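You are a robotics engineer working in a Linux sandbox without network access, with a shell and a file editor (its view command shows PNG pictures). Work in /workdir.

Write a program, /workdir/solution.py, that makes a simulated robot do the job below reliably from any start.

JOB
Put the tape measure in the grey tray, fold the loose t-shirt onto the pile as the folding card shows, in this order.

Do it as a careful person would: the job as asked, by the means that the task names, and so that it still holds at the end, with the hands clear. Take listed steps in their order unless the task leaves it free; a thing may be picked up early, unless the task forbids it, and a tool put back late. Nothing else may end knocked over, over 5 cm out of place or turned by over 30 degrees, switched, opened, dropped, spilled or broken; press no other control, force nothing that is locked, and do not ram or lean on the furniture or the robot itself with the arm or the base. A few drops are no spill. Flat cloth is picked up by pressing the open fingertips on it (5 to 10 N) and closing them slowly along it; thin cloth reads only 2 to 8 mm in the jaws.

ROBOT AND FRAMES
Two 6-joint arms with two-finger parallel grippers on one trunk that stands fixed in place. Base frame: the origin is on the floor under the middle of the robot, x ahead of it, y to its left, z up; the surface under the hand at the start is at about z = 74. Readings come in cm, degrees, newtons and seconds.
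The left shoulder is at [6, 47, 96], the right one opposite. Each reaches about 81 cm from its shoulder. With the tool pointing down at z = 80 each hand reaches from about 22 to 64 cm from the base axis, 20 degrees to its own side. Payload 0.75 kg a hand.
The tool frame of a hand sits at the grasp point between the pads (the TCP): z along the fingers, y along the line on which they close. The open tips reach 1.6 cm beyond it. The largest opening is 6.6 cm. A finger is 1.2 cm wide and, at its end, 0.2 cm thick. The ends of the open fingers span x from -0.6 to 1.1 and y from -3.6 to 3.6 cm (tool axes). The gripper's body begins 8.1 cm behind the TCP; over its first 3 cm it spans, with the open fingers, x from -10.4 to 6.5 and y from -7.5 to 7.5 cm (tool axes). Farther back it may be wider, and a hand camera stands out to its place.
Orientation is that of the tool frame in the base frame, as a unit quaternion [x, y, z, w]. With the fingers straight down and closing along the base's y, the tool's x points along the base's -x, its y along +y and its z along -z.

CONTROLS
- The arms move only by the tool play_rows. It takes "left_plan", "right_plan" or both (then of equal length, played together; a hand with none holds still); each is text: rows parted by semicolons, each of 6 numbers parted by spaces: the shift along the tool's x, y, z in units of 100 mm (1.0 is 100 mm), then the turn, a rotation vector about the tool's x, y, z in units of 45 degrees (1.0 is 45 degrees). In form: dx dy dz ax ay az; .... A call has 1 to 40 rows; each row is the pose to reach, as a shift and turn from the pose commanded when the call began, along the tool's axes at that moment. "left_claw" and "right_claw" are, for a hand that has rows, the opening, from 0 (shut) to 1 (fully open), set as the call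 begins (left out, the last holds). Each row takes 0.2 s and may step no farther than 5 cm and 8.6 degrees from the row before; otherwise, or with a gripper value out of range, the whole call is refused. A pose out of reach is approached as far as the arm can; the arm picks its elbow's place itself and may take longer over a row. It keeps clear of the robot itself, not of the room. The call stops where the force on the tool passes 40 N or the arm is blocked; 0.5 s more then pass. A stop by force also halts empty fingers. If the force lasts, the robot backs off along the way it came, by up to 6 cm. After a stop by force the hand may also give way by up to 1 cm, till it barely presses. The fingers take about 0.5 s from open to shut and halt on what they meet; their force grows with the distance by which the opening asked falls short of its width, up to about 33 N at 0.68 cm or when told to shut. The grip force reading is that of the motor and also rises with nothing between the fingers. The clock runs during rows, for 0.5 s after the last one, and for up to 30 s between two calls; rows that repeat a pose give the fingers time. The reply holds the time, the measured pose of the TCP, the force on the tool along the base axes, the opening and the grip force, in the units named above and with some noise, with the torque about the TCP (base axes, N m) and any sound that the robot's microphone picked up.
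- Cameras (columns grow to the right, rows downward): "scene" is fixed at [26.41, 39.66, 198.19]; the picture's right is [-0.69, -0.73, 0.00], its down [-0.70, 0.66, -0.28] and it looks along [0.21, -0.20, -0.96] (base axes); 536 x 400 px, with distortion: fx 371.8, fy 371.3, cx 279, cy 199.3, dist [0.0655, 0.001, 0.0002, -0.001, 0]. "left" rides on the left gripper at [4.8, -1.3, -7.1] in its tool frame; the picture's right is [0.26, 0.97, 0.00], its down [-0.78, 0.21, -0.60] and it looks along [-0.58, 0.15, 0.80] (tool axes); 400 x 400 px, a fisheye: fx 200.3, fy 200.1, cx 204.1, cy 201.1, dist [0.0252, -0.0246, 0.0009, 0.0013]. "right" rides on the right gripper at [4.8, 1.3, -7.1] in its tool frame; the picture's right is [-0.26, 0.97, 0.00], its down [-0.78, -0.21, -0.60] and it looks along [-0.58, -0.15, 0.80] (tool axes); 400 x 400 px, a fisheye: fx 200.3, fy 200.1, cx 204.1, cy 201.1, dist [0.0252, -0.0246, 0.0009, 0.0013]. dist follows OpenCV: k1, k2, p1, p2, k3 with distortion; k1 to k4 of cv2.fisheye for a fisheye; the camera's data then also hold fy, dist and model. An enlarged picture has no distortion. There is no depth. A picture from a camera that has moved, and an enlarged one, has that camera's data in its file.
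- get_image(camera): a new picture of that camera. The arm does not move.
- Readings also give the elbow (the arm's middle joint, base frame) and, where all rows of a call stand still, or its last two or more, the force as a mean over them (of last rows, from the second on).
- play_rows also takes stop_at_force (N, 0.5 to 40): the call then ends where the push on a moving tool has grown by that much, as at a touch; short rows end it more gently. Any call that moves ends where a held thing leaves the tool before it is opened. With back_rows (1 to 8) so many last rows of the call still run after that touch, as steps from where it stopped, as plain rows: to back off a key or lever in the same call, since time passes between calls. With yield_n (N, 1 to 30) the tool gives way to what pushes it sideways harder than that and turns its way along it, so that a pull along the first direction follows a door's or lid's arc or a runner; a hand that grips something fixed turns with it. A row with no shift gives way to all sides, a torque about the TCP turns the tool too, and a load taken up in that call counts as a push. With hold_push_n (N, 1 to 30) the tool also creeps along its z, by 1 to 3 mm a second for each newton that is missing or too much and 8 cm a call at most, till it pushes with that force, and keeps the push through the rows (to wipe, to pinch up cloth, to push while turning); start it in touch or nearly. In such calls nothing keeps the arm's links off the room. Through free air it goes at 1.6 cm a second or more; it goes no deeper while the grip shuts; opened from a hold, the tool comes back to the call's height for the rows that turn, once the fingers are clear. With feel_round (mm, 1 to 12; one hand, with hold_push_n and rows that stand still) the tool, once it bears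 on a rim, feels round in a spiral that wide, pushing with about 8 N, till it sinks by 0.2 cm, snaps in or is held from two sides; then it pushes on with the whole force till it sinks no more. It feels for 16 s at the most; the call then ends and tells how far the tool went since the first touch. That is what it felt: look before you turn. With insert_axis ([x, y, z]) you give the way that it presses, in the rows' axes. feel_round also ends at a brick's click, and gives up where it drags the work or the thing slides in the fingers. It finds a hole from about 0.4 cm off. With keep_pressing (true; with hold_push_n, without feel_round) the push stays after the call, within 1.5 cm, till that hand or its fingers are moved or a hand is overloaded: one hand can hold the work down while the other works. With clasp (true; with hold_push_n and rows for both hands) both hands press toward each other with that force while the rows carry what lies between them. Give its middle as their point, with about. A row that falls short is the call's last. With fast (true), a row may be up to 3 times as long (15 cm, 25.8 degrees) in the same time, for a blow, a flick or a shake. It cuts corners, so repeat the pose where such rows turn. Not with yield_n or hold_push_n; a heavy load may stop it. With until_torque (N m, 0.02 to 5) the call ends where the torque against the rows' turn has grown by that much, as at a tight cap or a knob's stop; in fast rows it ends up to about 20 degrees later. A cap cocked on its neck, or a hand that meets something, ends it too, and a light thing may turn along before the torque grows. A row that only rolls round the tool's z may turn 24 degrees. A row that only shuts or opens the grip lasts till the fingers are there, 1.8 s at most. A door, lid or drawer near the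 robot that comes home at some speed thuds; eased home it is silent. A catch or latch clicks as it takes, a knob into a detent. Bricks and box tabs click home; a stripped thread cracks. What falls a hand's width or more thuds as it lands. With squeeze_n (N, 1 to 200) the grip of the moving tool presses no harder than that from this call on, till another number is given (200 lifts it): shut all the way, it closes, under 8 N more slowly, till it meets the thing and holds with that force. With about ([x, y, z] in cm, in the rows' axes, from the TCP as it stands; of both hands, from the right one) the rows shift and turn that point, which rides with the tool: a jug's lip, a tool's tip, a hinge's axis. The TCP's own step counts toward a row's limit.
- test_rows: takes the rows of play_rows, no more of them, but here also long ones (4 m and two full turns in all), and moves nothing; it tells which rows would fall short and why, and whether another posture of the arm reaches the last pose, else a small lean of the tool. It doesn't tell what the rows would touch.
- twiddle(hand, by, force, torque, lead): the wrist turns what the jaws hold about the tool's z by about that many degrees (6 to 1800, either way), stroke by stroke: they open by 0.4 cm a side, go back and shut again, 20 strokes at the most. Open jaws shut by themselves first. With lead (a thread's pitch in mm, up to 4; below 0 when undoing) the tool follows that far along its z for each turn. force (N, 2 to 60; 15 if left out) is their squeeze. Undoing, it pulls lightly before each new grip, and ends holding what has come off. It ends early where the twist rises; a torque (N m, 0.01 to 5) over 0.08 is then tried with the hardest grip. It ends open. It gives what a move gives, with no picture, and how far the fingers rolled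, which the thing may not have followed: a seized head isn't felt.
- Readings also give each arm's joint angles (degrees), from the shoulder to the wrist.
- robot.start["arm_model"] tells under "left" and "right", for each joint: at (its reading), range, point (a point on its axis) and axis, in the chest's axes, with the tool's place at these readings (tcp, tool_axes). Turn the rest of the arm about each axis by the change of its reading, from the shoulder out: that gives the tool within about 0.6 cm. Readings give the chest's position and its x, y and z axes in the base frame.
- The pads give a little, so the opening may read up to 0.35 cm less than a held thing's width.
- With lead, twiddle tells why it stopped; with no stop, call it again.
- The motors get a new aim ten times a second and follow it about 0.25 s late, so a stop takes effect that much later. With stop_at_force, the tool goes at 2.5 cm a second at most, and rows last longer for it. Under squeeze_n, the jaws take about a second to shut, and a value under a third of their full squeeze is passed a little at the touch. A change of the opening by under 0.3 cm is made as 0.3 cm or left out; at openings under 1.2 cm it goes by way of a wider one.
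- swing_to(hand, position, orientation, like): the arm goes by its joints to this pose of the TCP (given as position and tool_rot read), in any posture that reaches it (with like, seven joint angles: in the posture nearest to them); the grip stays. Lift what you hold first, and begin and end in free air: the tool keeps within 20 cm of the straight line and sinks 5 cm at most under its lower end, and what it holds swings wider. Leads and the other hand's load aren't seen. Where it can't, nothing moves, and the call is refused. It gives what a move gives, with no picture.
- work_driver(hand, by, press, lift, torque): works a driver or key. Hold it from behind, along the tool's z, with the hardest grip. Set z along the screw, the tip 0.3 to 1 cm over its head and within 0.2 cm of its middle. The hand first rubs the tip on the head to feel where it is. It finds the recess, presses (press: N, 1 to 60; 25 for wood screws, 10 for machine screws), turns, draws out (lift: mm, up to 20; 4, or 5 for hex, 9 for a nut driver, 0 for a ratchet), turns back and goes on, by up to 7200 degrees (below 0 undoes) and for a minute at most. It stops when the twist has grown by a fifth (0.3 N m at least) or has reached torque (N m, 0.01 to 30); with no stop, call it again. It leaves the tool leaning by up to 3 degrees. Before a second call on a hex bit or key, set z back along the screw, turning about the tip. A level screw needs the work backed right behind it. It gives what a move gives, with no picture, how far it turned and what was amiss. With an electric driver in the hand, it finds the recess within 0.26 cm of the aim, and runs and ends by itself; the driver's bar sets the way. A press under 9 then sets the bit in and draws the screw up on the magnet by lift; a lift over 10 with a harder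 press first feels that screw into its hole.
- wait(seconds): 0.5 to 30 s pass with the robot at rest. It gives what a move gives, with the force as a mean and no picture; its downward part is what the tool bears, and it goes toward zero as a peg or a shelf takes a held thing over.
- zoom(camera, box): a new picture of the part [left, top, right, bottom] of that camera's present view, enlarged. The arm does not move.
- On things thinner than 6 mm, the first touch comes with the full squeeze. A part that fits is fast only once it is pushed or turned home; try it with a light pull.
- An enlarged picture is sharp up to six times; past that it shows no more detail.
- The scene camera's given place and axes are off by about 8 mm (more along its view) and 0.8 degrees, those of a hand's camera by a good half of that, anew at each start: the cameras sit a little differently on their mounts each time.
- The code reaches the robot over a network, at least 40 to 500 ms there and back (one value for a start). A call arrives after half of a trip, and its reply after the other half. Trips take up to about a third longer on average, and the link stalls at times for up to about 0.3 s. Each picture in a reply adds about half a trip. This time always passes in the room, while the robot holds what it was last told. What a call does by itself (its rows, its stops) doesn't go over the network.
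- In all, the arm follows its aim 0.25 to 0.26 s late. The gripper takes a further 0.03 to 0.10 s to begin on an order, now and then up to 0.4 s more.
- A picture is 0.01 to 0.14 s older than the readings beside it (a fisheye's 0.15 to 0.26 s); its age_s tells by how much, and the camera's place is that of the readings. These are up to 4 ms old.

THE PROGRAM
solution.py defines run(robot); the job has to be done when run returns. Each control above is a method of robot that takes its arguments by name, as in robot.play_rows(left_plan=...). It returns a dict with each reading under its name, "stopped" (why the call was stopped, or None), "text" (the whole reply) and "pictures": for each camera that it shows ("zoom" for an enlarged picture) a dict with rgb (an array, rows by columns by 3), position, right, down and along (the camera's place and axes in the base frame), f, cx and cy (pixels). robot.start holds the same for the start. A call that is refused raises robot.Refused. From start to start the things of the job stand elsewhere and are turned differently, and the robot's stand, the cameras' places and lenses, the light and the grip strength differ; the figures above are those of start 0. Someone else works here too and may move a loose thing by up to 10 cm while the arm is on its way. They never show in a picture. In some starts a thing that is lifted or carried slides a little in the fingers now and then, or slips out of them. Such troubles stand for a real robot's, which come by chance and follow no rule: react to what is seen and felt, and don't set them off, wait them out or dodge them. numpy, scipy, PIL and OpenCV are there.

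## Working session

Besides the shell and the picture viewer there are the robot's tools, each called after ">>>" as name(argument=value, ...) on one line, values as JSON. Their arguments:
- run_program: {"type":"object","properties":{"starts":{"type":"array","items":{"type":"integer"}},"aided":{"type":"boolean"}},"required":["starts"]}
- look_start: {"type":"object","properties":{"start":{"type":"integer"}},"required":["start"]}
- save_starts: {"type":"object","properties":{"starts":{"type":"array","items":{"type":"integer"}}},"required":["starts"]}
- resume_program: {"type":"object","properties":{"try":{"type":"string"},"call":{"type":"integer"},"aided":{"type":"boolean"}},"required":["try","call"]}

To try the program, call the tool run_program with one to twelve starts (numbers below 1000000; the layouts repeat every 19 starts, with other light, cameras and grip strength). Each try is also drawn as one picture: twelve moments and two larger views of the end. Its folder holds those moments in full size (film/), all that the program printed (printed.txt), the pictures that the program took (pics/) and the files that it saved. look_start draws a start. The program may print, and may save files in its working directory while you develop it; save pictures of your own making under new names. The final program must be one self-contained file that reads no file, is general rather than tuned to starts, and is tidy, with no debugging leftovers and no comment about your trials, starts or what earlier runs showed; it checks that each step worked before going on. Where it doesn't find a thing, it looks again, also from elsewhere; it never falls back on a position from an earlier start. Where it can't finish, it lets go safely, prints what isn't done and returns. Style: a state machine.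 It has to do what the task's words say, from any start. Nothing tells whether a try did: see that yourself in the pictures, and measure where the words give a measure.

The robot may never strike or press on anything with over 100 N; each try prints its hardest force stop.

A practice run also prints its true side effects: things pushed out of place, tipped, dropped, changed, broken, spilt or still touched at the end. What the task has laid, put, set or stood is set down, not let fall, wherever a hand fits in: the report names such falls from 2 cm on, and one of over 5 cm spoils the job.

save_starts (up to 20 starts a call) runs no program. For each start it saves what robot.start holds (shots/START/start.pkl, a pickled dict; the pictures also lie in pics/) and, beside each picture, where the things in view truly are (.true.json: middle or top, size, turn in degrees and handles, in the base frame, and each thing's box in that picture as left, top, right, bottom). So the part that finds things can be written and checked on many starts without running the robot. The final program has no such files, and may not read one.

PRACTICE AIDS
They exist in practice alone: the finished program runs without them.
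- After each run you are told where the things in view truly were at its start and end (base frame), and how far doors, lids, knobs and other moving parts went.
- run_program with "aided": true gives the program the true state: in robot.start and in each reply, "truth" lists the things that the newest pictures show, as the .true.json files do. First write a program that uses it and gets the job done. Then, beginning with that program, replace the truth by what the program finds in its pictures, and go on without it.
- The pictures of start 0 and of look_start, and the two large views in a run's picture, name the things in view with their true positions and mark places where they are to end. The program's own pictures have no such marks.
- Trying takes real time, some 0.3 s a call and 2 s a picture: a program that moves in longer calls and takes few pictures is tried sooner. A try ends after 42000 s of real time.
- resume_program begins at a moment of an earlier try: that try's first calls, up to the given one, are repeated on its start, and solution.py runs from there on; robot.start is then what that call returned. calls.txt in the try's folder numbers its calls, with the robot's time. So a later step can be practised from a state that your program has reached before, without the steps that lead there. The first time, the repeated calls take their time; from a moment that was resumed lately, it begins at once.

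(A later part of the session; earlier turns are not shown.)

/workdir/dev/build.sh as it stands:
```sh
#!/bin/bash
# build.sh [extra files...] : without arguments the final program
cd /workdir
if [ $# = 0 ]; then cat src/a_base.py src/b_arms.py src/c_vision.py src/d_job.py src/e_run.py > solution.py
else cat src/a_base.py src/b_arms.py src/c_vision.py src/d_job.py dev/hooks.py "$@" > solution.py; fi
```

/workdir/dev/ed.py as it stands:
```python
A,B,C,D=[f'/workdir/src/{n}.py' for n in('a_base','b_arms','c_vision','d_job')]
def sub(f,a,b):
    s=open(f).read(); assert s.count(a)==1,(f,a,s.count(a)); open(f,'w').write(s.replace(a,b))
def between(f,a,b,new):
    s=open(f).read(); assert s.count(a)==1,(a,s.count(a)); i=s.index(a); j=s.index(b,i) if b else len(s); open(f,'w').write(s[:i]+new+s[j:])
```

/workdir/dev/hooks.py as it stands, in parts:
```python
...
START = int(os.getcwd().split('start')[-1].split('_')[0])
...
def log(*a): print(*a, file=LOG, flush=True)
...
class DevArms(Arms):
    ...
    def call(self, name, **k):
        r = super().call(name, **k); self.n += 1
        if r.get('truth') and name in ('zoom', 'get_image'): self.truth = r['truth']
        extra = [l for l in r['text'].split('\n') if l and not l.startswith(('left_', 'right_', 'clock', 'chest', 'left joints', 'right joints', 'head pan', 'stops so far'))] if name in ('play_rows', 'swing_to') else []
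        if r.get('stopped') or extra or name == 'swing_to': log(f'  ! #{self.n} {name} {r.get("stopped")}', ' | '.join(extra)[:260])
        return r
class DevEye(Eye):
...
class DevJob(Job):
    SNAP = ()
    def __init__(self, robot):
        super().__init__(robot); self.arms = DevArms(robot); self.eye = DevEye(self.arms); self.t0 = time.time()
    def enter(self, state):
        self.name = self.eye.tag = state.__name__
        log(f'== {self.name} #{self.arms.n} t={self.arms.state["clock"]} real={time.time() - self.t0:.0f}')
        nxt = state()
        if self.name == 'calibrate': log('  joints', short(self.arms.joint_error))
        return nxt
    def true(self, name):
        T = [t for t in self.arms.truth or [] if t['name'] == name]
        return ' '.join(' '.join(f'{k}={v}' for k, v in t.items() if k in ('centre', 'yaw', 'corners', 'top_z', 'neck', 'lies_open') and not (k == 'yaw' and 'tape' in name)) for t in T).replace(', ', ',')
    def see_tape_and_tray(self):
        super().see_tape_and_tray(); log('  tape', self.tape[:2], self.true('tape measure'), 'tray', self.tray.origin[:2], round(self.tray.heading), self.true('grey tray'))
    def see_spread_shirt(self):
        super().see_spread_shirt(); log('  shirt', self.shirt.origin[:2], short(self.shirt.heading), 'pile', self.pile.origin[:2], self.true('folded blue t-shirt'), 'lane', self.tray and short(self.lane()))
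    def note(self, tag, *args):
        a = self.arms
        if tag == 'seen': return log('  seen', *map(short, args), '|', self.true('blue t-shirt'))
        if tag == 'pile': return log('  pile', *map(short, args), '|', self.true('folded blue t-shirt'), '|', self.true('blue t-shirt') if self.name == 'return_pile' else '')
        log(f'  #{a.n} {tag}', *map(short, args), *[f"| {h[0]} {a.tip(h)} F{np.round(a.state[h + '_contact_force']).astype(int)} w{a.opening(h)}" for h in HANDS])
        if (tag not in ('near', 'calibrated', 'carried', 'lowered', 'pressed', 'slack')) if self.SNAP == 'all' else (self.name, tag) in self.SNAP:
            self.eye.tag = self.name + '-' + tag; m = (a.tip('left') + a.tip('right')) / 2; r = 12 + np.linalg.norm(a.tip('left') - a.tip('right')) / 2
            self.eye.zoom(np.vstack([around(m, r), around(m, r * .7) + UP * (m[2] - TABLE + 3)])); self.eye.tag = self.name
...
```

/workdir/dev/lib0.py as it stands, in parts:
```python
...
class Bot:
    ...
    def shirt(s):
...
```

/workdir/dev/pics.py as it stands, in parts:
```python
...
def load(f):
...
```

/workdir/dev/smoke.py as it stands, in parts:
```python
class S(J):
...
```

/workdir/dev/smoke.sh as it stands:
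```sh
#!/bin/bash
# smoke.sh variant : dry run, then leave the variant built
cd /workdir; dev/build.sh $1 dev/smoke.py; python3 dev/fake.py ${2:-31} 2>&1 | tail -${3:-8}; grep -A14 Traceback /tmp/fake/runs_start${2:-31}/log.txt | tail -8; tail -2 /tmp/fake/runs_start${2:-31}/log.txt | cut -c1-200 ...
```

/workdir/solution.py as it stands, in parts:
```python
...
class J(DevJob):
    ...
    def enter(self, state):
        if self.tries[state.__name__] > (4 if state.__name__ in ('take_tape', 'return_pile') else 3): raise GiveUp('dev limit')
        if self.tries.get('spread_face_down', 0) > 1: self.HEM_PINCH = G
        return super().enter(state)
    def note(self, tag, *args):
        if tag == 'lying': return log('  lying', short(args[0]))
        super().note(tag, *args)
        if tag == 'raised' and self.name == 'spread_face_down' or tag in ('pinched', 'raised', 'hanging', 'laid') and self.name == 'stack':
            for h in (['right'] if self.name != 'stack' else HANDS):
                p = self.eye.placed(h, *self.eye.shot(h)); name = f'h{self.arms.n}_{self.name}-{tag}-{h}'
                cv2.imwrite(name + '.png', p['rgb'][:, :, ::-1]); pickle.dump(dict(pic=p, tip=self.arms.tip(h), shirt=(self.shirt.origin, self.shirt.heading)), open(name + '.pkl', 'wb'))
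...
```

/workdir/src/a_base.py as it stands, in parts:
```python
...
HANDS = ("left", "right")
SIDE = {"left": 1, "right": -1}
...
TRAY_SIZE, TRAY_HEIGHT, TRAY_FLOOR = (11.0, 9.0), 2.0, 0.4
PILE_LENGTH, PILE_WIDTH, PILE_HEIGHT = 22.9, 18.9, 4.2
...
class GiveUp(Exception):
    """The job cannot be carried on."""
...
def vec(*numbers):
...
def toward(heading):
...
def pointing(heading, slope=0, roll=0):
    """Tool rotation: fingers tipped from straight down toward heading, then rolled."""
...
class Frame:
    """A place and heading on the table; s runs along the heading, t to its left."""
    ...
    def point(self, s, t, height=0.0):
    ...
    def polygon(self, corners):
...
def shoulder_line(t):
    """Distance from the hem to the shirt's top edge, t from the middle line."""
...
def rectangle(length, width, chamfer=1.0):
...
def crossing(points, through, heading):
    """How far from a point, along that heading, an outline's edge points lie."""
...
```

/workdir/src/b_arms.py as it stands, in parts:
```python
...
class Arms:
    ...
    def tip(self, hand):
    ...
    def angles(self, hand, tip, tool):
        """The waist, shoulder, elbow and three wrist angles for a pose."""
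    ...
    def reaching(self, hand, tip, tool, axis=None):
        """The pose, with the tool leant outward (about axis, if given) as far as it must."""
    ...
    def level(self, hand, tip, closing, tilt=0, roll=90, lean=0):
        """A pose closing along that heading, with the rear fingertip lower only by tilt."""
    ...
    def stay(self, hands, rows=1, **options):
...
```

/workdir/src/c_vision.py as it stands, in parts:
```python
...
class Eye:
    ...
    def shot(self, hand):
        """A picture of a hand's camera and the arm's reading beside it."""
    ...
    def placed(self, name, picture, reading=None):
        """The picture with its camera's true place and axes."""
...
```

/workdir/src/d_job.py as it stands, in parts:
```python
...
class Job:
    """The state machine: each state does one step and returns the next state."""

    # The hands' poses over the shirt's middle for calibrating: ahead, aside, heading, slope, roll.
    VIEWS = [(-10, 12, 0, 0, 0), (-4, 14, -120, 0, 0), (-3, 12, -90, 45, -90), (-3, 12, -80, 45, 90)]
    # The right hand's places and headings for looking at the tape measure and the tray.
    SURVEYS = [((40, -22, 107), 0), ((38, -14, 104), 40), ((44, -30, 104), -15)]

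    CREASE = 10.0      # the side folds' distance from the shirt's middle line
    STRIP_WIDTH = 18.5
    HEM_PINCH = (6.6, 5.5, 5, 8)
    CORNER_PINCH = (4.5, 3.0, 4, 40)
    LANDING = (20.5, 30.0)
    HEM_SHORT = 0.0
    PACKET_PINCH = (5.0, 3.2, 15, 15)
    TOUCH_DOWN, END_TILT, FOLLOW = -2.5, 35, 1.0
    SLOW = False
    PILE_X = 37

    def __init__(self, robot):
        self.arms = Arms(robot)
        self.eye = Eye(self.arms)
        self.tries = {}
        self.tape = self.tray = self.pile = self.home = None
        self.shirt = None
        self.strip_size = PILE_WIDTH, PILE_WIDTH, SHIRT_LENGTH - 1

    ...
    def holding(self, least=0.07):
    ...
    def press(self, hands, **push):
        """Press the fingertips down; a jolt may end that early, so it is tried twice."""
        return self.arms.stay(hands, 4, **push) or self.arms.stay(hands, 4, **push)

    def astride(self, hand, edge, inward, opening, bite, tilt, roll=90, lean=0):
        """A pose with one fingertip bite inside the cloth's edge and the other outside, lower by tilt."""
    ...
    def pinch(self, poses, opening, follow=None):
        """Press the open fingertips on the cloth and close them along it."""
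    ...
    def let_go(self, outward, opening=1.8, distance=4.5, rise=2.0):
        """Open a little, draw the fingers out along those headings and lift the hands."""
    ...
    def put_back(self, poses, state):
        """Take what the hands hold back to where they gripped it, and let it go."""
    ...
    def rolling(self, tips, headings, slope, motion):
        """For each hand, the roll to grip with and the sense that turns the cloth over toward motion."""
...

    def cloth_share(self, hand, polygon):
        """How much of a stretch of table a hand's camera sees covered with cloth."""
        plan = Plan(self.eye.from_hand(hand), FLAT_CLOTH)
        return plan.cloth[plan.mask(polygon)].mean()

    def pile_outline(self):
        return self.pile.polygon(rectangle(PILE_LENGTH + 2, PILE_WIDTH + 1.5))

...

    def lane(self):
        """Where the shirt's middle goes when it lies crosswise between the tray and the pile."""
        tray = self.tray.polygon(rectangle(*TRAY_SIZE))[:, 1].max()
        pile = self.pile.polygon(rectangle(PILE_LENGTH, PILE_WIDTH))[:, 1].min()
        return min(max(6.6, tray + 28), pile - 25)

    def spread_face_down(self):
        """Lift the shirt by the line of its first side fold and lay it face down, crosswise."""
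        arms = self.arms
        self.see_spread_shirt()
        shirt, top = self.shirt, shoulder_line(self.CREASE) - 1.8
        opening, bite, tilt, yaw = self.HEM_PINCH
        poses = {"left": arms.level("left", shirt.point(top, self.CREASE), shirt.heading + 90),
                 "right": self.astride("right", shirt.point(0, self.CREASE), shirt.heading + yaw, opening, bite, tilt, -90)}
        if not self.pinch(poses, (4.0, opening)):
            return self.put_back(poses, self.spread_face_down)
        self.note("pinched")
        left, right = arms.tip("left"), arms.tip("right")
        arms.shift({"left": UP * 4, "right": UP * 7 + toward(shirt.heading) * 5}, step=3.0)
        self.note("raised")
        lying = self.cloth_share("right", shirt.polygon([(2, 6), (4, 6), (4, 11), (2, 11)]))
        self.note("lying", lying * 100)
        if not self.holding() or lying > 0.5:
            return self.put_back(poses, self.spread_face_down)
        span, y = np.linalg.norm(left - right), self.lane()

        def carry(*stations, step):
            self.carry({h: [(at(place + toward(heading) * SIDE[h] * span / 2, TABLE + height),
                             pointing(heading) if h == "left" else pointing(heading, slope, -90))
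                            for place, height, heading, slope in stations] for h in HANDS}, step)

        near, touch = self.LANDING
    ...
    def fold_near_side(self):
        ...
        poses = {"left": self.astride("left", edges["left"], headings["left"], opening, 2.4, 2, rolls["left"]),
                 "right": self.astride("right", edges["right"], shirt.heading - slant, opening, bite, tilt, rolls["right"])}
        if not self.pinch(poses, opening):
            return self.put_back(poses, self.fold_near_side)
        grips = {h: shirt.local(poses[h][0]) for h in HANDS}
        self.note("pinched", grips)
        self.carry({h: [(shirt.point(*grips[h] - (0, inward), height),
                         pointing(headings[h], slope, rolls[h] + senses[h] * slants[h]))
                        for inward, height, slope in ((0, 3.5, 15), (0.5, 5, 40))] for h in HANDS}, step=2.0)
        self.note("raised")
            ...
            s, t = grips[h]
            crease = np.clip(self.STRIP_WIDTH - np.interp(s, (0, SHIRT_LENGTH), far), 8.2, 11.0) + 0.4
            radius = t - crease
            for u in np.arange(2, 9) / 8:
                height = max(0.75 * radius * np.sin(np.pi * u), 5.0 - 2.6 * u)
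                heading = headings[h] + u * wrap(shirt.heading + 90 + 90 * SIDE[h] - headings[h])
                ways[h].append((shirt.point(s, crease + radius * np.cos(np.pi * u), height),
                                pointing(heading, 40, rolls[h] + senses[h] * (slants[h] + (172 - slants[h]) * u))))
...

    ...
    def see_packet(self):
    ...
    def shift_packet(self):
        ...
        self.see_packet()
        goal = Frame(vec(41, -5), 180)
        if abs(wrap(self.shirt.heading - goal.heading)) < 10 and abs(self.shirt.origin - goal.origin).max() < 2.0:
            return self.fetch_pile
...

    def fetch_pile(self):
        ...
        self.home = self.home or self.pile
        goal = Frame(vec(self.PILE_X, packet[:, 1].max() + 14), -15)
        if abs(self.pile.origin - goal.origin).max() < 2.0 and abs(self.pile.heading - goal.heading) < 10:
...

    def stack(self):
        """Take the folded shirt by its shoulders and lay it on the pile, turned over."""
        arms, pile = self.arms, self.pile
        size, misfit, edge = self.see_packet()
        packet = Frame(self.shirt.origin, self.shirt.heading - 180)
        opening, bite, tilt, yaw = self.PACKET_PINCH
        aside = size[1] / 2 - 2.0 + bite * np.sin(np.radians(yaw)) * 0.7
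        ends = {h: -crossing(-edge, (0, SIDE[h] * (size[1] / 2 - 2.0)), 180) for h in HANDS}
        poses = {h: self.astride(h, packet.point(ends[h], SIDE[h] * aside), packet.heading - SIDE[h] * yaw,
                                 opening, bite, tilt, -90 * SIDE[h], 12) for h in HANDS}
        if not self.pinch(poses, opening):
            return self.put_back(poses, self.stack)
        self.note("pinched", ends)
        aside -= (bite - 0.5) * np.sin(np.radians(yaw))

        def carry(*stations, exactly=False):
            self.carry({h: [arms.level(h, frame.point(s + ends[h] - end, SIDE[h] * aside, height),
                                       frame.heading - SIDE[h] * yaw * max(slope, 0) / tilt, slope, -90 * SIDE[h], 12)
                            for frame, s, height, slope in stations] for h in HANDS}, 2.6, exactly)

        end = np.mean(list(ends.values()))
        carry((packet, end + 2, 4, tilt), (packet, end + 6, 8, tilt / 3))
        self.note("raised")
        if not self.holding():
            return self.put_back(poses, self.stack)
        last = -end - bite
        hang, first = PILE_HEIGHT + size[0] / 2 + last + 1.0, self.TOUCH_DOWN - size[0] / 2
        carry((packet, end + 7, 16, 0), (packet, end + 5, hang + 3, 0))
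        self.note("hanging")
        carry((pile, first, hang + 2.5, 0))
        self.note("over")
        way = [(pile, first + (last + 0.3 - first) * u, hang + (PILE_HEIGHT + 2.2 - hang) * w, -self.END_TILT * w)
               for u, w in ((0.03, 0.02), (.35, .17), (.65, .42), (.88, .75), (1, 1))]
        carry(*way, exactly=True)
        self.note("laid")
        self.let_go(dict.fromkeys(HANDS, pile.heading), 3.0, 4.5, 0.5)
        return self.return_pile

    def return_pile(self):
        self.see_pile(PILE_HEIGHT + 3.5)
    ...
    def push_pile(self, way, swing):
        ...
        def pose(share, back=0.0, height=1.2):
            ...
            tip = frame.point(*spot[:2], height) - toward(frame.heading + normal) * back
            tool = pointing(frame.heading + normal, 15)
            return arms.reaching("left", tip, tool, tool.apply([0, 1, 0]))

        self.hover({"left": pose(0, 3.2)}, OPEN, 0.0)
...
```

```bash
cd /workdir && grep -B3 -A2 'held thing left' runs/*/log.txt | cut -c1-250; grep -h "real=" runs/017_start40/log.txt | tr '\n' ';'; grep -h "out of reach" runs/017*/log.txt | sed -E 's/^ *! //' | cut -c1-200 | sort | head -30
```

```text
runs/009_start24/log.txt-  tape [ 39.  -13.6] centre=[37.9,-13.0,74.9] tray [ 49.2 -26.5] 78 centre=[48.1,-25.9,75.0] yaw=-102.0
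runs/009_start24/log.txt-  #20 near [ 37.8 -13.2  74. ] [ 39.  -13.6  74. ] | l [49.5 62.5 94.6] F[ 4  1 -1] w0.0 | r [ 39.3 -13.7  76.8] F[1 2 3] w6.58
runs/009_start24/log.txt-== put_tape #22 t=29.1 real=62
runs/009_start24/log.txt:  ! #24 play_rows stopped in row 1 (right hand): the held thing left the tool; the commanded pose is now the measured one stopped in row 1 (right hand): the held thing left the tool; the commanded pose is now the measured one
runs/009_start24/log.txt-  #24 carried | l [49.5 62.5 94.6] F[-4 -2 -3] w0.0 | r [ 38.1 -13.8  77.2] F[-2 -3 -1] w0.0
runs/009_start24/log.txt-== take_tape #26 t=34.0 real=72
--
runs/009_start25/log.txt-  tape [ 33. -14.] centre=[33.6,-13.8,74.9] tray [ 41.2 -29.8] 80 
runs/009_start25/log.txt-  #20 near [ 33.5 -14.   74. ] [ 33. -14.  74.] | l [49.3 63.5 95.1] F[4 1 0] w0.0 | r [ 33.  -14.1  76.9] F[1 1 2] w6.56
runs/009_start25/log.txt-== put_tape #22 t=32.4 real=69
runs/009_start25/log.txt:  ! #24 play_rows stopped in row 4 (right hand): the held thing left the tool; the commanded pose is now the measured one stopped in row 4 (right hand): the held thing left the tool; the commanded pose is now the measured one
runs/009_start25/log.txt-  #24 carried | l [49.3 63.5 95.1] F[-5 -1 -2] w0.0 | r [ 35.4 -18.7  78.1] F[-2 -3 -1] w0.0
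runs/009_start25/log.txt-== take_tape #26 t=38.3 real=80
== calibrate #0 t=0.0 real=0;== take_tape #18 t=24.0 real=75;== put_tape #28 t=48.2 real=110;== take_tape #34 t=57.7 real=132;== spread_face_down #37 t=60.5 real=140;== fold_near_side #57 t=96.4 real=781;== fold_near_side #67 t=112.3 real=945;== fold_near_side #77 t=127.8 real=1088;== swing_strip #92 t=153.8 real=1446;== swing_strip #101 t=172.8 real=1768;== fold_hem #103 t=175.5 real=1774;== shift_packet #117 t=203.6 real=2236;== shift_packet #126 t=218.0 real=2478;== fetch_pile #128 t=220.5 real=2489;== fetch_pile #137 t=238.8 real=2539;== stack #139 t=241.1 real=2545;== return_pile #166 t=281.2 real=3385;== return_pile #174 t=297.9 real=3526;== return_pile #182 t=312.8 real=3583;#143 play_rows None right hand out of reach, approached as far as the arm can: row 1 (row 1: joint 6 at its end (1 is at the shoulder); short by 0.8 cm and 1.0 degrees)
#145 play_rows None right hand out of reach, approached as far as the arm can: row 2 (row 2: joint 6 at its end (1 is at the shoulder); short by 0.0 cm and 0.0 degrees)
#147 play_rows None right hand out of reach, approached as far as the arm can: row 1 (row 1: joint 6 at its end (1 is at the shoulder); short by 0.8 cm and 1.0 degrees)
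#154 play_rows None right hand out of reach, approached as far as the arm can: row 2 (row 2: joint 6 at its end (1 is at the shoulder); short by 0.9 cm and 0.0 degrees)
#156 play_rows None right hand out of reach, approached as far as the arm can: row 2 (row 2: joint 6 at its end (1 is at the shoulder); short by 0.0 cm and 0.0 degrees)
#157 play_rows None left hand out of reach, approached as far as the arm can: row 13 (row 13: joint 6 at its end (1 is at the shoulder); short by 0.7 cm and 2.0 degrees)
#158 play_rows None left hand out of reach, approached as far as the arm can: row 2 (row 2: joint 6 at its end (1 is at the shoulder); short by 3.1 cm and 2.0 degrees)
#158 play_rows None right hand out of reach, approached as far as the arm can: row 1 (row 1: joint 6 at its end (1 is at the shoulder); short by 0.6 cm and 1.0 degrees)
#159 play_rows None left hand out of reach, approached as far as the arm can: row 3 (row 3: joint 6 at its end (1 is at the shoulder); short by 1.0 cm and 1.0 degrees)
#160 play_rows None left hand out of reach, approached as far as the arm can: row 2 (row 2: joint 6 at its end (1 is at the shoulder); short by 0.7 cm and 1.0 degrees)
#162 play_rows None left hand out of reach, approached as far as the arm can: row 1 (row 1: joint 6 at its end (1 is at the shoulder); short by 1.9 cm and 3.0 degrees)
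#198 play_rows None left hand out of reach, approached as far as the arm can: row 5 (row 5: the arm would meet the robot's body; short by 1.9 cm and 2.0 degrees)
#199 play_rows None left hand out of reach, approached as far as the arm can: row 1 (row 1: the arm would meet the robot's body; short by 2.5 cm and 1.0 degrees)
#200 play_rows None left hand out of reach, approached as far as the arm can: row 1 (row 1: the arm would meet the robot's body; short by 0.8 cm and 0.0 degrees)
#201 play_rows None left hand out of reach, approached as far as the arm can: row 1 (row 1: the arm would meet the robot's body; short by 1.4 cm and 0.0 degrees)
#203 play_rows None left hand out of reach, approached as far as the arm can: row 1 (row 1: the arm would meet the robot's body; short by 2.5 cm and 4.0 degrees)
#206 play_rows None left hand out of reach, approached as far as the arm can: row 5 (row 5: the arm would meet the robot's body; short by 1.3 cm and 1.0 degrees)
#207 play_rows None left hand out of reach, approached as far as the arm can: row 1 (row 1: the arm would meet the robot's body; short by 2.5 cm and 0.0 degrees)
#208 play_rows None left hand out of reach, approached as far as the arm can: row 1 (row 1: the arm would meet the robot's body; short by 0.9 cm and 0.0 degrees)
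#209 play_rows None left hand out of reach, approached as far as the arm can: row 1 (row 1: the arm would meet the robot's body; short by 1.6 cm and 0.0 degrees)
#211 play_rows None left hand out of reach, approached as far as the arm can: row 1 (row 1: the arm would meet the robot's body; short by 2.5 cm and 4.0 degrees)
#214 play_rows None left hand out of reach, approached as far as the arm can: row 5 (row 5: the arm would meet the robot's body; short by 1.3 cm and 1.0 degrees)
#215 play_rows None left hand out of reach, approached as far as the arm can: row 1 (row 1: the arm would meet the robot's body; short by 2.4 cm and 0.0 degrees)
#216 play_rows None left hand out of reach, approached as far as the arm can: row 1 (row 1: the arm would meet the robot's body; short by 1.0 cm and 0.0 degrees)
#217 play_rows None left hand out of reach, approached as far as the arm can: row 1 (row 1: the arm would meet the robot's body; short by 1.4 cm and 0.0 degrees)
#219 play_rows None left hand out of reach, approached as far as the arm can: row 1 (row 1: the arm would meet the robot's body; short by 2.6 cm and 4.0 degrees)
#42 play_rows None right hand out of reach, approached as far as the arm can: row 2 (row 2: the arm would meet the robot's body; short by 0.8 cm and 0.0 degrees)
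#42 play_rows None right hand out of reach, approached as far as the arm can: row 2 (row 2: the arm would meet the robot's body; short by 0.8 cm and 0.0 degrees)
#42 play_rows None right hand out of reach, approached as far as the arm can: row 2 (row 2: the arm would meet the robot's body; short by 1.0 cm and 0.0 degrees)
#43 play_rows None right hand out of reach, approached as far as the arm can: row 2 (row 2: joint 2 at its end (1 is at the shoulder); short by 0.0 cm and 0.0 degrees)
```

```bash
cd /workdir && cp -r src dev/src_017 && python3 - <<'E'
exec(open('dev/ed.py').read())
sub(D,'''    CREASE = 10.0      # the side folds' distance from the shirt's middle line
''','''    CREASE = 11.2, 9.2  # where the first side fold is gripped, from the middle line: at the hem, at the shoulder
    RAISE, SLACK = (0, 0.5), 2.6
''')
sub(D,'''    PACKET_PINCH = (5.0, 3.2, 15, 15)
''','''    PACKET_PINCH = (6.6, 4.5, 10, 0, 3.0)
''')
sub(D,"    PILE_X = 37\n","    PILE_X = 41\n    PACKET_X = 35\n")
sub(D,'''        return self.arms.stay(hands, 4, **push) or self.arms.stay(hands, 4, **push)''','''        return self.arms.stay(hands, 8, **push) or self.arms.stay(hands, 8, **push)''')
sub(D,'''        shirt, top = self.shirt, shoulder_line(self.CREASE) - 1.8
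''','''        shirt, (at_hem, at_top) = self.shirt, self.CREASE
''')
sub(D,'shirt.point(top, self.CREASE)','shirt.point(shoulder_line(at_top) - 1.8, at_top)')
sub(D,'shirt.point(0, self.CREASE)','shirt.point(0, at_hem)')
sub(D,'''        lying = self.cloth_share("right", shirt.polygon([(2, 6), (4, 6), (4, 11), (2, 11)]))
        self.note("lying", lying * 100)
        if not self.holding() or lying > 0.5:
''','''        if not self.holding(0.205):
''')
between(D,'    def cloth_share','    def pile_outline','')
sub(D,'for inward, height, slope in ((0, 3.5, 15), (0.5, 5, 40))]','for inward, height, slope in ((self.RAISE[0], 3.5, 15), (self.RAISE[1], 5, 40))]')
sub(D,'8.2, 11.0) + 0.4','8.2, 11.0) + 0.4 + self.SLACK')
sub(D,'''            for u in np.arange(2, 9) / 8:
                height = max(0.75 * radius * np.sin(np.pi * u), 5.0 - 2.6 * u)
''','''            for u in np.arange(2, 9) / 8:
                height = max(0.75 * radius * np.sin(np.pi * u), 5.0 - 2.6 * u)
                reach = min(crease + radius * np.cos(np.pi * u), t - self.RAISE[1])
''')
sub(D,'shirt.point(s, crease + radius * np.cos(np.pi * u), height)','shirt.point(s, reach, height)')
sub(D,'''        goal = Frame(vec(41, -5), 180)
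''','''        goal = Frame(vec(self.PACKET_X, max(self.tray_edge() + 13, -7.5)), 180)
''')
sub(D,'''        tray = self.tray.polygon(rectangle(*TRAY_SIZE))[:, 1].max()
''','')
sub(D,'max(6.6, tray + 28)','max(6.6, self.tray_edge() + 28)')
sub(D,'''    def lane(self):''','''    def tray_edge(self):
        return self.tray.polygon(rectangle(*TRAY_SIZE))[:, 1].max()

    def lane(self):''')
between(D,'    def stack(self):','    def return_pile','''    def stack(self):
        """Lift the folded shirt by its fold and draw it onto the pile, turned over."""
        arms, pile = self.arms, self.pile
        size, misfit, edge = self.see_packet()
        packet, target = self.shirt, Frame(pile.origin, pile.heading + 180)
        opening, bite, tilt, yaw, inset = self.PACKET_PINCH
        aside = size[1] / 2 - inset
        end = -np.mean([crossing(edge, (0, side * min(aside, size[1] / 2 - 3)), 180) for side in (-1, 1)])
        poses = {h: self.astride(h, packet.point(end, -SIDE[h] * aside), packet.heading + SIDE[h] * yaw,
                                 opening, bite, tilt, 90 * SIDE[h], 12) for h in HANDS}
        if not self.pinch(poses, opening):
            return self.put_back(poses, self.stack)
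        self.note("pinched", end)
        aside -= max(bite - opening / 2, 0) * np.sin(np.radians(yaw))

        def carry(*stations, exactly=False):
            self.carry({h: [arms.level(h, frame.point(s, -SIDE[h] * aside, height),
                                       frame.heading + SIDE[h] * yaw * (slope == tilt), slope, 90 * SIDE[h], 12)
                            for frame, s, height, slope in stations] for h in HANDS}, 2.6, exactly)

        carry((packet, end + 2.5, 4, tilt), (packet, end + 5, 8, tilt / 3))
        self.note("raised")
        if not self.holding():
            return self.put_back(poses, self.stack)
        hang, first, last = PILE_HEIGHT + size[0] + 0.5, self.TOUCH_DOWN - size[0] / 2, size[0] / 2 - 1.2
        carry((packet, end + 9, 16, 0), (packet, end + 10, hang + 3, 0))
        self.note("hanging")
        carry((target, first, hang + 2.5, 0))
        self.note("over")
        carry(*[(target, first + (last - first) * u, hang + (PILE_HEIGHT + 2.2 - hang) * w, -self.END_TILT * w)
                for u, w in ((0.03, 0.02), (.35, .17), (.65, .42), (.88, .75), (1, 1))], exactly=True)
        self.note("laid")
        self.let_go(dict.fromkeys(HANDS, target.heading), 3.0, 3.5, 1.5)
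        return self.return_pile

''')
sub(D,'''            tool = pointing(frame.heading + normal, 15)
            return arms.reaching("left", tip, tool, tool.apply([0, 1, 0]))
''','''            tool = pointing(frame.heading + normal, 15, roll)
            return arms.reaching("left", tip, tool, tool.apply([0, 1, 0]))

        roll = 0
        if abs(arms.angles("left", *pose(0.5))[5]) > 130:
            roll = 180
''')
H='dev/hooks.py'
sub(H,'''        nxt = state()
''','''        a, e = self.arms, self.eye
        frames = {k: getattr(self, k) and (getattr(self, k).origin, getattr(self, k).heading) for k in ('tray', 'pile', 'home', 'shirt')}
        pickle.dump(dict(name=self.name, frames=frames, strip_size=self.strip_size, joint_error=a.joint_error, offset=a.offset, mount_error=e.mount_error, start=self.first, state={k: v for k, v in a.state.items() if k != 'pictures'}, n=a.n), open(f's{a.n:03d}_{self.name}.pkl', 'wb'))
        nxt = state()
''')
sub(H,'''        super().__init__(robot); self.arms = DevArms(robot); self.eye = DevEye(self.arms); self.t0 = time.time()
''','''        S = self.RESUME and pickle.load(open(self.RESUME, 'rb'))
        if S:
            class R:
                Refused = robot.Refused; start = {**S['start'], **S['state'], **{k: v for k, v in robot.start.items() if k != 'pictures'}}
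                def __getattr__(s, k, r=robot): return getattr(r, k)
            robot = R()
        self.first = robot.start
        super().__init__(robot); self.arms = DevArms(robot); self.eye = DevEye(self.arms); self.t0 = time.time()
        if S:
            self.arms.joint_error, self.arms.offset, self.eye.mount_error, self.strip_size, self.arms.n = S['joint_error'], S['offset'], S['mount_error'], S['strip_size'], S['n']
            for k, f in S['frames'].items(): setattr(self, k, f and Frame(*f))
            self.calibrate = getattr(self, self.RESUME_AT or S['name'])
''')
sub(H,"    SNAP = ()\n","    SNAP = (); RESUME = RESUME_AT = None\n")
sub(H,'''log(f'  ! #{self.n} {name} {r.get("stopped")}', ' | '.join(extra)[:260])''','''log(f'  ! #{self.n} {name}', (r.get("stopped") or ' | '.join(extra))[:150], *([f"{h[0]} {self.tip(h)} F{np.round(r[h + '_contact_force']).astype(int)} w{self.opening(h)}" for h in HANDS] if r.get('stopped') else []))''')
E
cat > dev/v_18.py <<'E'
#      grip  PACKET_PINCH(open,bite,tilt,yaw,inset)  END_TILT HEM_SHORT RAISE  SLACK
R0, R1 = ((0, .5), 2.6), ((1.2, 3.0), 1.2)
V = {31: ('O', (6.6, 4.5, 10, 0, 3.0), 35, -0.5, *R0), 32: ('O', (6.6, 5.5, 5, 0, 3.0), 35, -1.0, *R1), 33: ('O', (5.0, 3.2, 12, 0, 2.5), 35, 0.0, *R0),
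     34: ('O', (6.6, 4.5, 10, 30, 1.0), 35, -0.5, *R1), 35: ('O', (6.6, 3.5, 20, 0, 3.5), 25, 0.0, *R0), 36: ('O', (6.0, 7.0, 2, 0, 3.0), 45, -1.0, *R1),
     37: ('A', (5.0, 3.8, 10, 1.5), 0.7, 0.5, *R0), 38: ('A', (6.0, 4.5, 7, 2.2), 0.4, 0.5, *R1), 39: ('A', (4.0, 2.8, 12, 1.0), 0.7, 0.5, *R0),
     40: ('O', (6.6, 4.5, 10, 10, 2.0), 20, 0.5, *R1), 41: ('B', (6.6, 5.6, 5, 10), 35, 2.0, *R0), 42: ('B', (6.6, 7.0, 2, 10), 35, 3.0, *R1)}
class J(DevJob):
    SNAP = [('stack', t) for t in ('pinched', 'raised', 'hanging', 'over', 'laid')] + [('fold_near_side', 'raised')]
    GRIP, PACKET_PINCH, END_TILT, HEM_SHORT, RAISE, SLACK = V.get(START, V[31])
    PILE_X = dict(B=37, A=44, O=42)[GRIP]
    PACKET_X = 36 if GRIP == 'O' else 41
    def enter(self, state):
        if self.tries[state.__name__] > (4 if state.__name__ in ('take_tape',) else 3): raise GiveUp('dev limit')
        return super().enter(state)
    def note(self, tag, *args):
        super().note(tag, *args)
        if tag in ('raised', 'hanging', 'laid') and self.name == 'stack':
            for h in HANDS:
                p = self.eye.placed(h, *self.eye.shot(h)); name = f'h{self.arms.n}_{self.name}-{tag}-{h}'
                cv2.imwrite(name + '.png', p['rgb'][:, :, ::-1]); pickle.dump(dict(pic=p, tip=self.arms.tip(h), shirt=(self.shirt.origin, self.shirt.heading)), open(name + '.pkl', 'wb'))
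    def stack(self):
        return super().stack() if self.GRIP == 'O' else self.stack_a() if self.GRIP == 'A' else self.stack_b()
    def stack_a(self):
        arms, pile = self.arms, self.pile
        size, misfit, edge = self.see_packet()
        packet, s = self.shirt, size[0] / 2 - 3.8
        opening, bite, tilt, inset = self.PACKET_PINCH
        sides = {h: -SIDE[h] * crossing(edge, (s, 0), -90 * SIDE[h]) for h in HANDS}
        headings = {h: packet.heading - 180 - 90 * SIDE[h] for h in HANDS}
        edges = {h: packet.point(s, sides[h]) for h in HANDS}
        rolls, senses = self.rolling(edges, headings, 50, packet.heading + 180)
        poses = {h: self.astride(h, edges[h], headings[h], opening, bite, tilt, rolls[h]) for h in HANDS}
        if not self.pinch(poses, opening, {h: toward(headings[h]) * opening / 2 * self.END_TILT for h in HANDS}):
            return self.put_back(poses, self.stack)
        self.note("pinched", sides)
        held = {h: sides[h] + SIDE[h] * inset for h in HANDS}
        hang = PILE_HEIGHT + size[0] / 2 + s + 0.5
        def carry(*stations, **options):
            self.carry({h: [(frame.point(along, -held[h], height), pointing(frame.heading + SIDE[h] * (swivel - 90), slope,
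                             rolls[h] + senses[h] * roll)) for frame, along, height, swivel, slope, roll in stations]
                        for h in HANDS}, step=2.6, **options)
        here, start = Frame(packet.origin, packet.heading - 180), self.TOUCH_DOWN - size[0] / 2
        carry((here, 0.5 - s, 4.5, 0, 28, 0), (here, 2.5 - s, 8, 0, 48, 15))
        self.note("raised")
        if not self.holding(0.5):
            return self.put_back(poses, self.stack)
        carry((here, 4 - s, 12, 0, 54, 35), (here, 6 - s, 17, 0, 60, 65), (here, 6 - s, hang + 3.0, 0, 65, 90))
        self.note("hanging")
        carry((pile, start, hang + 2.5, 0, 65, 90))
        self.note("over")
        carry(*[(pile, start + (s + 0.3 - start) * u, hang + (PILE_HEIGHT + 2.2 - hang) * w, 5 * u, 65, roll)
                for u, w, roll in ((0.03, 0.02, 93), (.35, .17, 115), (.65, .42, 140), (.88, .75, 163), (1, 1, 178))], exactly=True)
        self.note("laid")
        self.let_go({h: pile.heading + 95 * SIDE[h] for h in HANDS}, 3.0, 5.5, 1.2)
        return self.return_pile
E
sed -n '/    def stack(self):/,/    def return_pile/p' dev/src_017/d_job.py | sed '$d; s/def stack(self)/def stack_b(self)/; s/ends = {h: -crossing(-edge, (0, SIDE\[h\] \* (size\[1\] \/ 2 - 2.0)), 180) for h in HANDS}/&/' >> dev/v_18.py
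echo "def make(robot): return J(robot)" >> dev/v_18.py
sed -i '/def cloth_share/d' dev/smoke.py
for n in 31 34 36 40; do dev/smoke.sh dev/v_18.py $n 14; done
```

```text
call 43 spread_face_down right {'roll2'}  end [ 62.3 -14.7  86.4] q [  21.   54.   48.   36.   59. -164.]
call 50 fold_near_side left {'singular'}  end [33.3 23.2 80.2] q [ -28.   16.  142. -116.   26.   60.]
call 70 fold_hem left {'roll2'}  end [23.7  5.5 79.3] q [-50.  31. 119. -90.  41. 170.]
call 71 fold_hem left {'roll2'}  end [23.7  5.5 79.3] q [-50.  31. 119. -90.  41. 170.]
call 72 fold_hem left {'roll2'}  end [23.7  5.5 79.3] q [-50.  31. 119. -90.  41. 170.]
call 73 fold_hem left {'roll2'}  end [25.2  9.7 88.3] q [-43.  15. 123. -72.  47. 153.]
call 106 stack left {'roll1', 'singular'}  end [33.6 26.9 81.6] q [ -37.    8.  149. -183.   13.   76.]
call 106 stack right {'roll2'}  end [30.7 13.9 81.6] q [ 78.  66.  35. -39.  65. 168.]
call 107 stack left {'roll1'}  end [33.6 26.9 81.6] q [ -36.    8.  149. -183.   13.   76.]
call 111 stack left {'roll1'}  end [33.6 26.9 81.6] q [ -36.    8.  149. -183.   13.   76.]
call 112 stack left {'roll1', 'singular', 'roll2'}  end [30.  27.9 90.4] q [ -40.  -18.  150. -348.   13.  238.]
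call 112 stack right {'roll2'} {'platform': 1.2} end [27.3 14.7 90.6] q [ 81.  57.  35. -38.  71. 165.]
call 113 return_pile left {'roll1', 'roll2'}  end [32.3 47.1 97.4] q [  1. -15. 123.  -1.  73.   2.]
    clock 189.8
  pile [41.6 47.4 74. ] -1.0
end 189.8 4
call 43 spread_face_down right {'roll2'}  end [ 62.4 -17.   86.4] q [  19.   55.   46.   35.   65. -164.]
call 50 fold_near_side left {'singular'}  end [35.8 21.  80.2] q [ -30.   19.  136. -111.   24.   52.]
call 70 fold_hem left {'roll2'}  end [23.7  5.5 79.3] q [-50.  31. 119. -90.  41. 170.]
call 71 fold_hem left {'roll2'}  end [23.7  5.5 79.3] q [-50.  31. 119. -90.  41. 170.]
call 72 fold_hem left {'roll2'}  end [23.7  5.5 79.3] q [-50.  31. 119. -90.  41. 170.]
call 73 fold_hem left {'roll2'}  end [25.2  9.7 88.3] q [-43.  15. 123. -72.  47. 153.]
call 106 stack left {'singular', 'roll1'}  end [34.  26.9 81.6] q [ -36.    8.  148. -182.   13.   75.]
call 106 stack right {'roll2'}  end [30.4 11.3 81.7] q [ 78.  63.  40. -39.  70. 168.]
call 107 stack left {'roll1'}  end [34.  26.9 81.6] q [ -36.    8.  148. -182.   13.   75.]
call 111 stack left {'roll1'}  end [34.  26.9 81.6] q [ -36.    8.  148. -182.   13.   75.]
call 112 stack left {'singular', 'roll1', 'roll2'}  end [30.3 27.9 90.4] q [ -40.  -18.  149. -349.   12.  240.]
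call 112 stack right {'roll2'}  end [27.  12.2 90.7] q [ 81.  56.  36. -37.  78. 164.]
call 113 return_pile left {'roll1', 'roll2'}  end [32.3 47.1 97.4] q [  1. -15. 123.  -1.  73.   2.]
    clock 192.0
  pile [50.3 47.  74. ] 9.0
end 192.0 4
call 14 calibrate right {'roll2'}  end [44.  -4.  88.8] q [  39.   31.   91.   54.   35. -169.]
call 15 calibrate right {'roll2'}  end [44.  -4.  88.8] q [  39.   31.   91.   54.   35. -169.]
call 43 spread_face_down right {'roll2'}  end [ 62.4 -16.6  86.4] q [  19.   54.   48.   35.   63. -164.]
call 50 fold_near_side left {'singular'}  end [35.8 21.4 80.2] q [ -29.   19.  136. -110.   25.   52.]
call 70 fold_hem left {'roll2'}  end [23.2  5.5 79.3] q [-51.  31. 119. -91.  40. 170.]
call 71 fold_hem left {'roll2'}  end [23.2  5.5 79.3] q [-51.  31. 119. -91.  40. 170.]
call 72 fold_hem left {'roll2'}  end [23.2  5.5 79.3] q [-51.  31. 119. -91.  40. 170.]
call 73 fold_hem left {'roll2'}  end [24.7  9.7 88.3] q [-44.  14. 124. -72.  46. 152.]
call 106 stack left {'roll2', 'singular'}  end [33.4 25.7 81.4] q [ -42.   12.  152.  164.   31. -167.]
call 106 stack right {'roll2'} {'platform': 1.0} end [30.5 12.7 81.6] q [ 81.  68.  36. -50.  71. 167.]
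call 107 stack right  {'platform': 1.0} end [30.5 12.7 81.6] q [ 81.  68.  36. -50.  71. 167.]
call 111 stack right  {'platform': 0.8} end [30.5 12.7 81.6] q [ 81.  68.  36. -50.  71. 167.]
call 112 stack right {'roll2'} {'platform': -0.4} end [27.1 13.5 90.5] q [ 84.  58.  37. -48.  75. 164.]
    clock 190.4
  pile [41.6 47.4 74. ] -1.0
end 190.4 4
--- 40
call 14 calibrate right {'roll2'}  end [44.  -4.  88.8] q [  39.   31.   91.   54.   35. -169.]
call 15 calibrate right {'roll2'}  end [44.  -4.  88.8] q [  39.   31.   91.   54.   35. -169.]
call 43 spread_face_down right {'roll2'}  end [ 62.3 -15.   86.4] q [  21.   54.   49.   36.   59. -164.]
call 70 fold_hem left {'roll2'}  end [24.7  5.5 79.3] q [-49.  32. 117. -88.  41. 170.]
call 71 fold_hem left {'roll2'}  end [24.7  5.5 79.3] q [-49.  32. 117. -88.  41. 170.]
call 72 fold_hem left {'roll2'}  end [24.7  5.5 79.3] q [-49.  32. 117. -88.  41. 170.]
call 73 fold_hem left {'roll2'}  end [26.2  9.7 88.3] q [-42.  16. 121. -70.  48. 154.]
call 106 stack right {'roll2'}  end [30.9 12.8 81.8] q [ 73.  62.  38. -22.  65. 168.]
call 107 stack right {'roll2'}  end [30.9 12.8 81.8] q [ 73.  62.  38. -22.  65. 168.]
call 111 stack right {'roll2'}  end [30.9 12.8 81.8] q [ 73.  62.  38. -22.  65. 168.]
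call 112 stack right {'roll2'}  end [27.5 13.6 90.7] q [ 77.  54.  37. -22.  71. 168.]
    clock 189.4
  pile [41.6 47.4 74. ] -1.0
end 189.4 5
```

```bash
cd /workdir && python3 - <<'E'
exec(open('dev/ed.py').read())
sub(D,"opening, bite, tilt, 90 * SIDE[h], 12) for h in HANDS}","opening, bite, tilt, -90 * SIDE[h], -self.LEAN) for h in HANDS}")
sub(D,"slope, 90 * SIDE[h], 12)","slope, -90 * SIDE[h], -self.LEAN)")
sub(D,"    PACKET_X = 35\n","    PACKET_X = 35\n    LEAN = 33\n")
sub(D,"target.heading), 3.0, 3.5, 1.5)","target.heading), 3.0, 3.0, 1.8)")
sub('dev/v_18.py',"O=42","O=43")
sub('dev/v_18.py',"(6.0, 7.0, 2, 0, 3.0), 45,","(6.0, 7.0, 2, 0, 3.0), 35,")
E
for n in 31 34 35 36 40 37 41 42; do dev/smoke.sh dev/v_18.py $n 24 | grep -E 'stack|return|Error|shift|fetch|---'; done
```

```text
--- 31
call 92 stack left  {'pile': 1.2} end [44.3  1.1 76.7] q [-40.  56.  64. -41.  52.  72.]
call 93 stack left  {'pile': 1.2} end [44.3  1.1 76.7] q [-40.  56.  64. -41.  52.  72.]
call 94 stack left  {'pile': 1.2} end [44.3  1.1 76.7] q [-40.  56.  64. -41.  52.  72.]
call 106 stack left {'roll2'}  end [34.9 27.3 81.5] q [ -16.   15.  146. -115.   36.  170.]
call 107 stack left {'roll2'}  end [34.9 27.3 81.5] q [ -16.   15.  146. -115.   36.  170.]
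call 111 stack left {'roll2'}  end [34.9 27.3 81.5] q [ -16.   15.  146. -115.   36.  170.]
call 112 stack left {'roll2'}  end [31.8 28.  90.5] q [-17. -10. 149. -82.  33. 130.]
--- 34
call 92 stack left  {'pile': 1.1} end [44.   1.2 76.6] q [-45.  48.  81. -41.  27.  47.]
call 93 stack left  {'pile': 1.1} end [44.   1.2 76.6] q [-45.  48.  81. -41.  27.  47.]
call 94 stack left  {'pile': 1.1} end [44.   1.2 76.6] q [-45.  48.  81. -41.  27.  47.]
call 106 stack left {'roll2'}  end [35.2 27.3 81.5] q [ -16.   15.  145. -115.   36.  170.]
call 107 stack left {'roll2'}  end [35.2 27.3 81.5] q [ -16.   15.  145. -114.   36.  170.]
call 111 stack left {'roll2'}  end [35.2 27.3 81.5] q [ -16.   15.  145. -114.   36.  170.]
call 112 stack left {'roll2'}  end [32.2 28.  90.5] q [-16. -10. 149. -82.  33. 131.]
--- 35
call 92 stack left  {'pile': 0.3} end [45.5 -0.6 77.2] q [-38.  64.  49. -47.  64.  67.]
call 93 stack left  {'pile': 0.3} end [45.5 -0.6 77.2] q [-38.  64.  49. -47.  64.  67.]
call 94 stack left  {'pile': 0.3} end [45.5 -0.6 77.2] q [-38.  64.  49. -47.  64.  67.]
call 106 stack left {'roll2'}  end [34.8 25.3 81.6] q [-20.  14. 140. -94.  31. 170.]
call 107 stack left {'roll2'}  end [34.8 25.3 81.6] q [-20.  14. 140. -94.  31. 170.]
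call 111 stack left {'roll2'}  end [34.8 25.3 81.6] q [-20.  14. 140. -94.  31. 170.]
call 112 stack left {'roll2'}  end [31.8 26.1 90.6] q [-21.  -8. 142. -64.  35. 134.]
--- 36
call 92 stack left  {'pile': 1.1} end [41.3 -0.2 76.2] q [-45.  50.  76. -42.  39.  76.]
call 93 stack left  {'pile': 1.1} end [41.3 -0.2 76.2] q [-45.  50.  76. -42.  39.  76.]
call 94 stack left  {'pile': 1.1} end [41.3 -0.2 76.2] q [-45.  50.  76. -42.  39.  76.]
call 106 stack left {'roll2'}  end [34.9 25.9 81.5] q [ -20.   15.  145. -118.   35.  170.]
call 107 stack left {'roll2'}  end [34.9 25.9 81.5] q [ -20.   15.  145. -118.   35.  170.]
call 111 stack left {'roll2'}  end [34.9 25.9 81.5] q [ -20.   15.  145. -118.   35.  170.]
call 112 stack left {'roll2'}  end [31.8 26.7 90.5] q [-20. -10. 148. -84.  31. 129.]
--- 40
call 92 stack left  {'pile': 1.2} end [44.2  1.7 76.6] q [-41.  52.  73. -44.  43.  67.]
call 93 stack left  {'pile': 1.2} end [44.2  1.7 76.6] q [-41.  52.  73. -44.  43.  67.]
call 94 stack left  {'pile': 1.2} end [44.2  1.7 76.6] q [-41.  52.  73. -44.  43.  67.]
--- 37
--- 41
call 104 stack right {'roll2'}  end [22.8 12.4 98.1] q [ 74.  44.  39.  -1.  77. 169.]
call 106 stack right {'roll2'}  end [40.5  7.2 81.2] q [ 45.  65.  39.  46.  68. 146.]
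--- 42
call 104 stack right {'roll2'}  end [22.8 13.8 96.7] q [ 75.  46.  38.  -1.  74. 169.]
call 106 stack right {'roll2'}  end [39.1  9.  81.2] q [ 48.  66.  39.  47.  66. 147.]
```

```bash
cd /workdir && python3 - <<'E'
exec(open('dev/ed.py').read())
sub(D,"LEAN = 33","LEAN = 28")
sub(D,"packet[:, 1].max() + 14)","packet[:, 1].max() + 15)")
s=open('dev/v_18.py').read().replace("PACKET_X = 36","PACKET_X = 34").replace("0, 3.0), 35,","0, 3.0), 28,").replace("0, 2.5), 35,","0, 2.5), 28,").replace("30, 1.0), 35,","30, 1.0), 28,")
open('dev/v_18.py','w').write(s)
E
for n in 31 32 33 34 35 36 40; do dev/smoke.sh dev/v_18.py $n 24 | grep -E 'stack|return|Error|shift|fetch|---' | awk '!s[$3 $4 $5 $6]++'; done
```

```text
--- 31
call 106 stack left {'roll2'}  end [34.9 28.1 81.6] q [-18.  11. 144. -99.  28. 171.]
--- 32
call 106 stack left {'roll2'}  end [34.8 26.7 81.6] q [ -21.   12.  143. -101.   26.  171.]
--- 33
call 106 stack left {'roll2'}  end [35.  27.3 81.6] q [ -20.   12.  143. -100.   27.  171.]
--- 34
call 106 stack left {'roll2'}  end [35.2 28.1 81.6] q [-18.  12. 143. -98.  28. 171.]
--- 35
call 106 stack left {'roll2'}  end [34.7 26.2 81.6] q [-22.  12. 141. -92.  26. 171.]
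--- 36
call 106 stack left {'roll2'}  end [34.8 26.7 81.6] q [ -21.   12.  143. -101.   26.  171.]
--- 40
```

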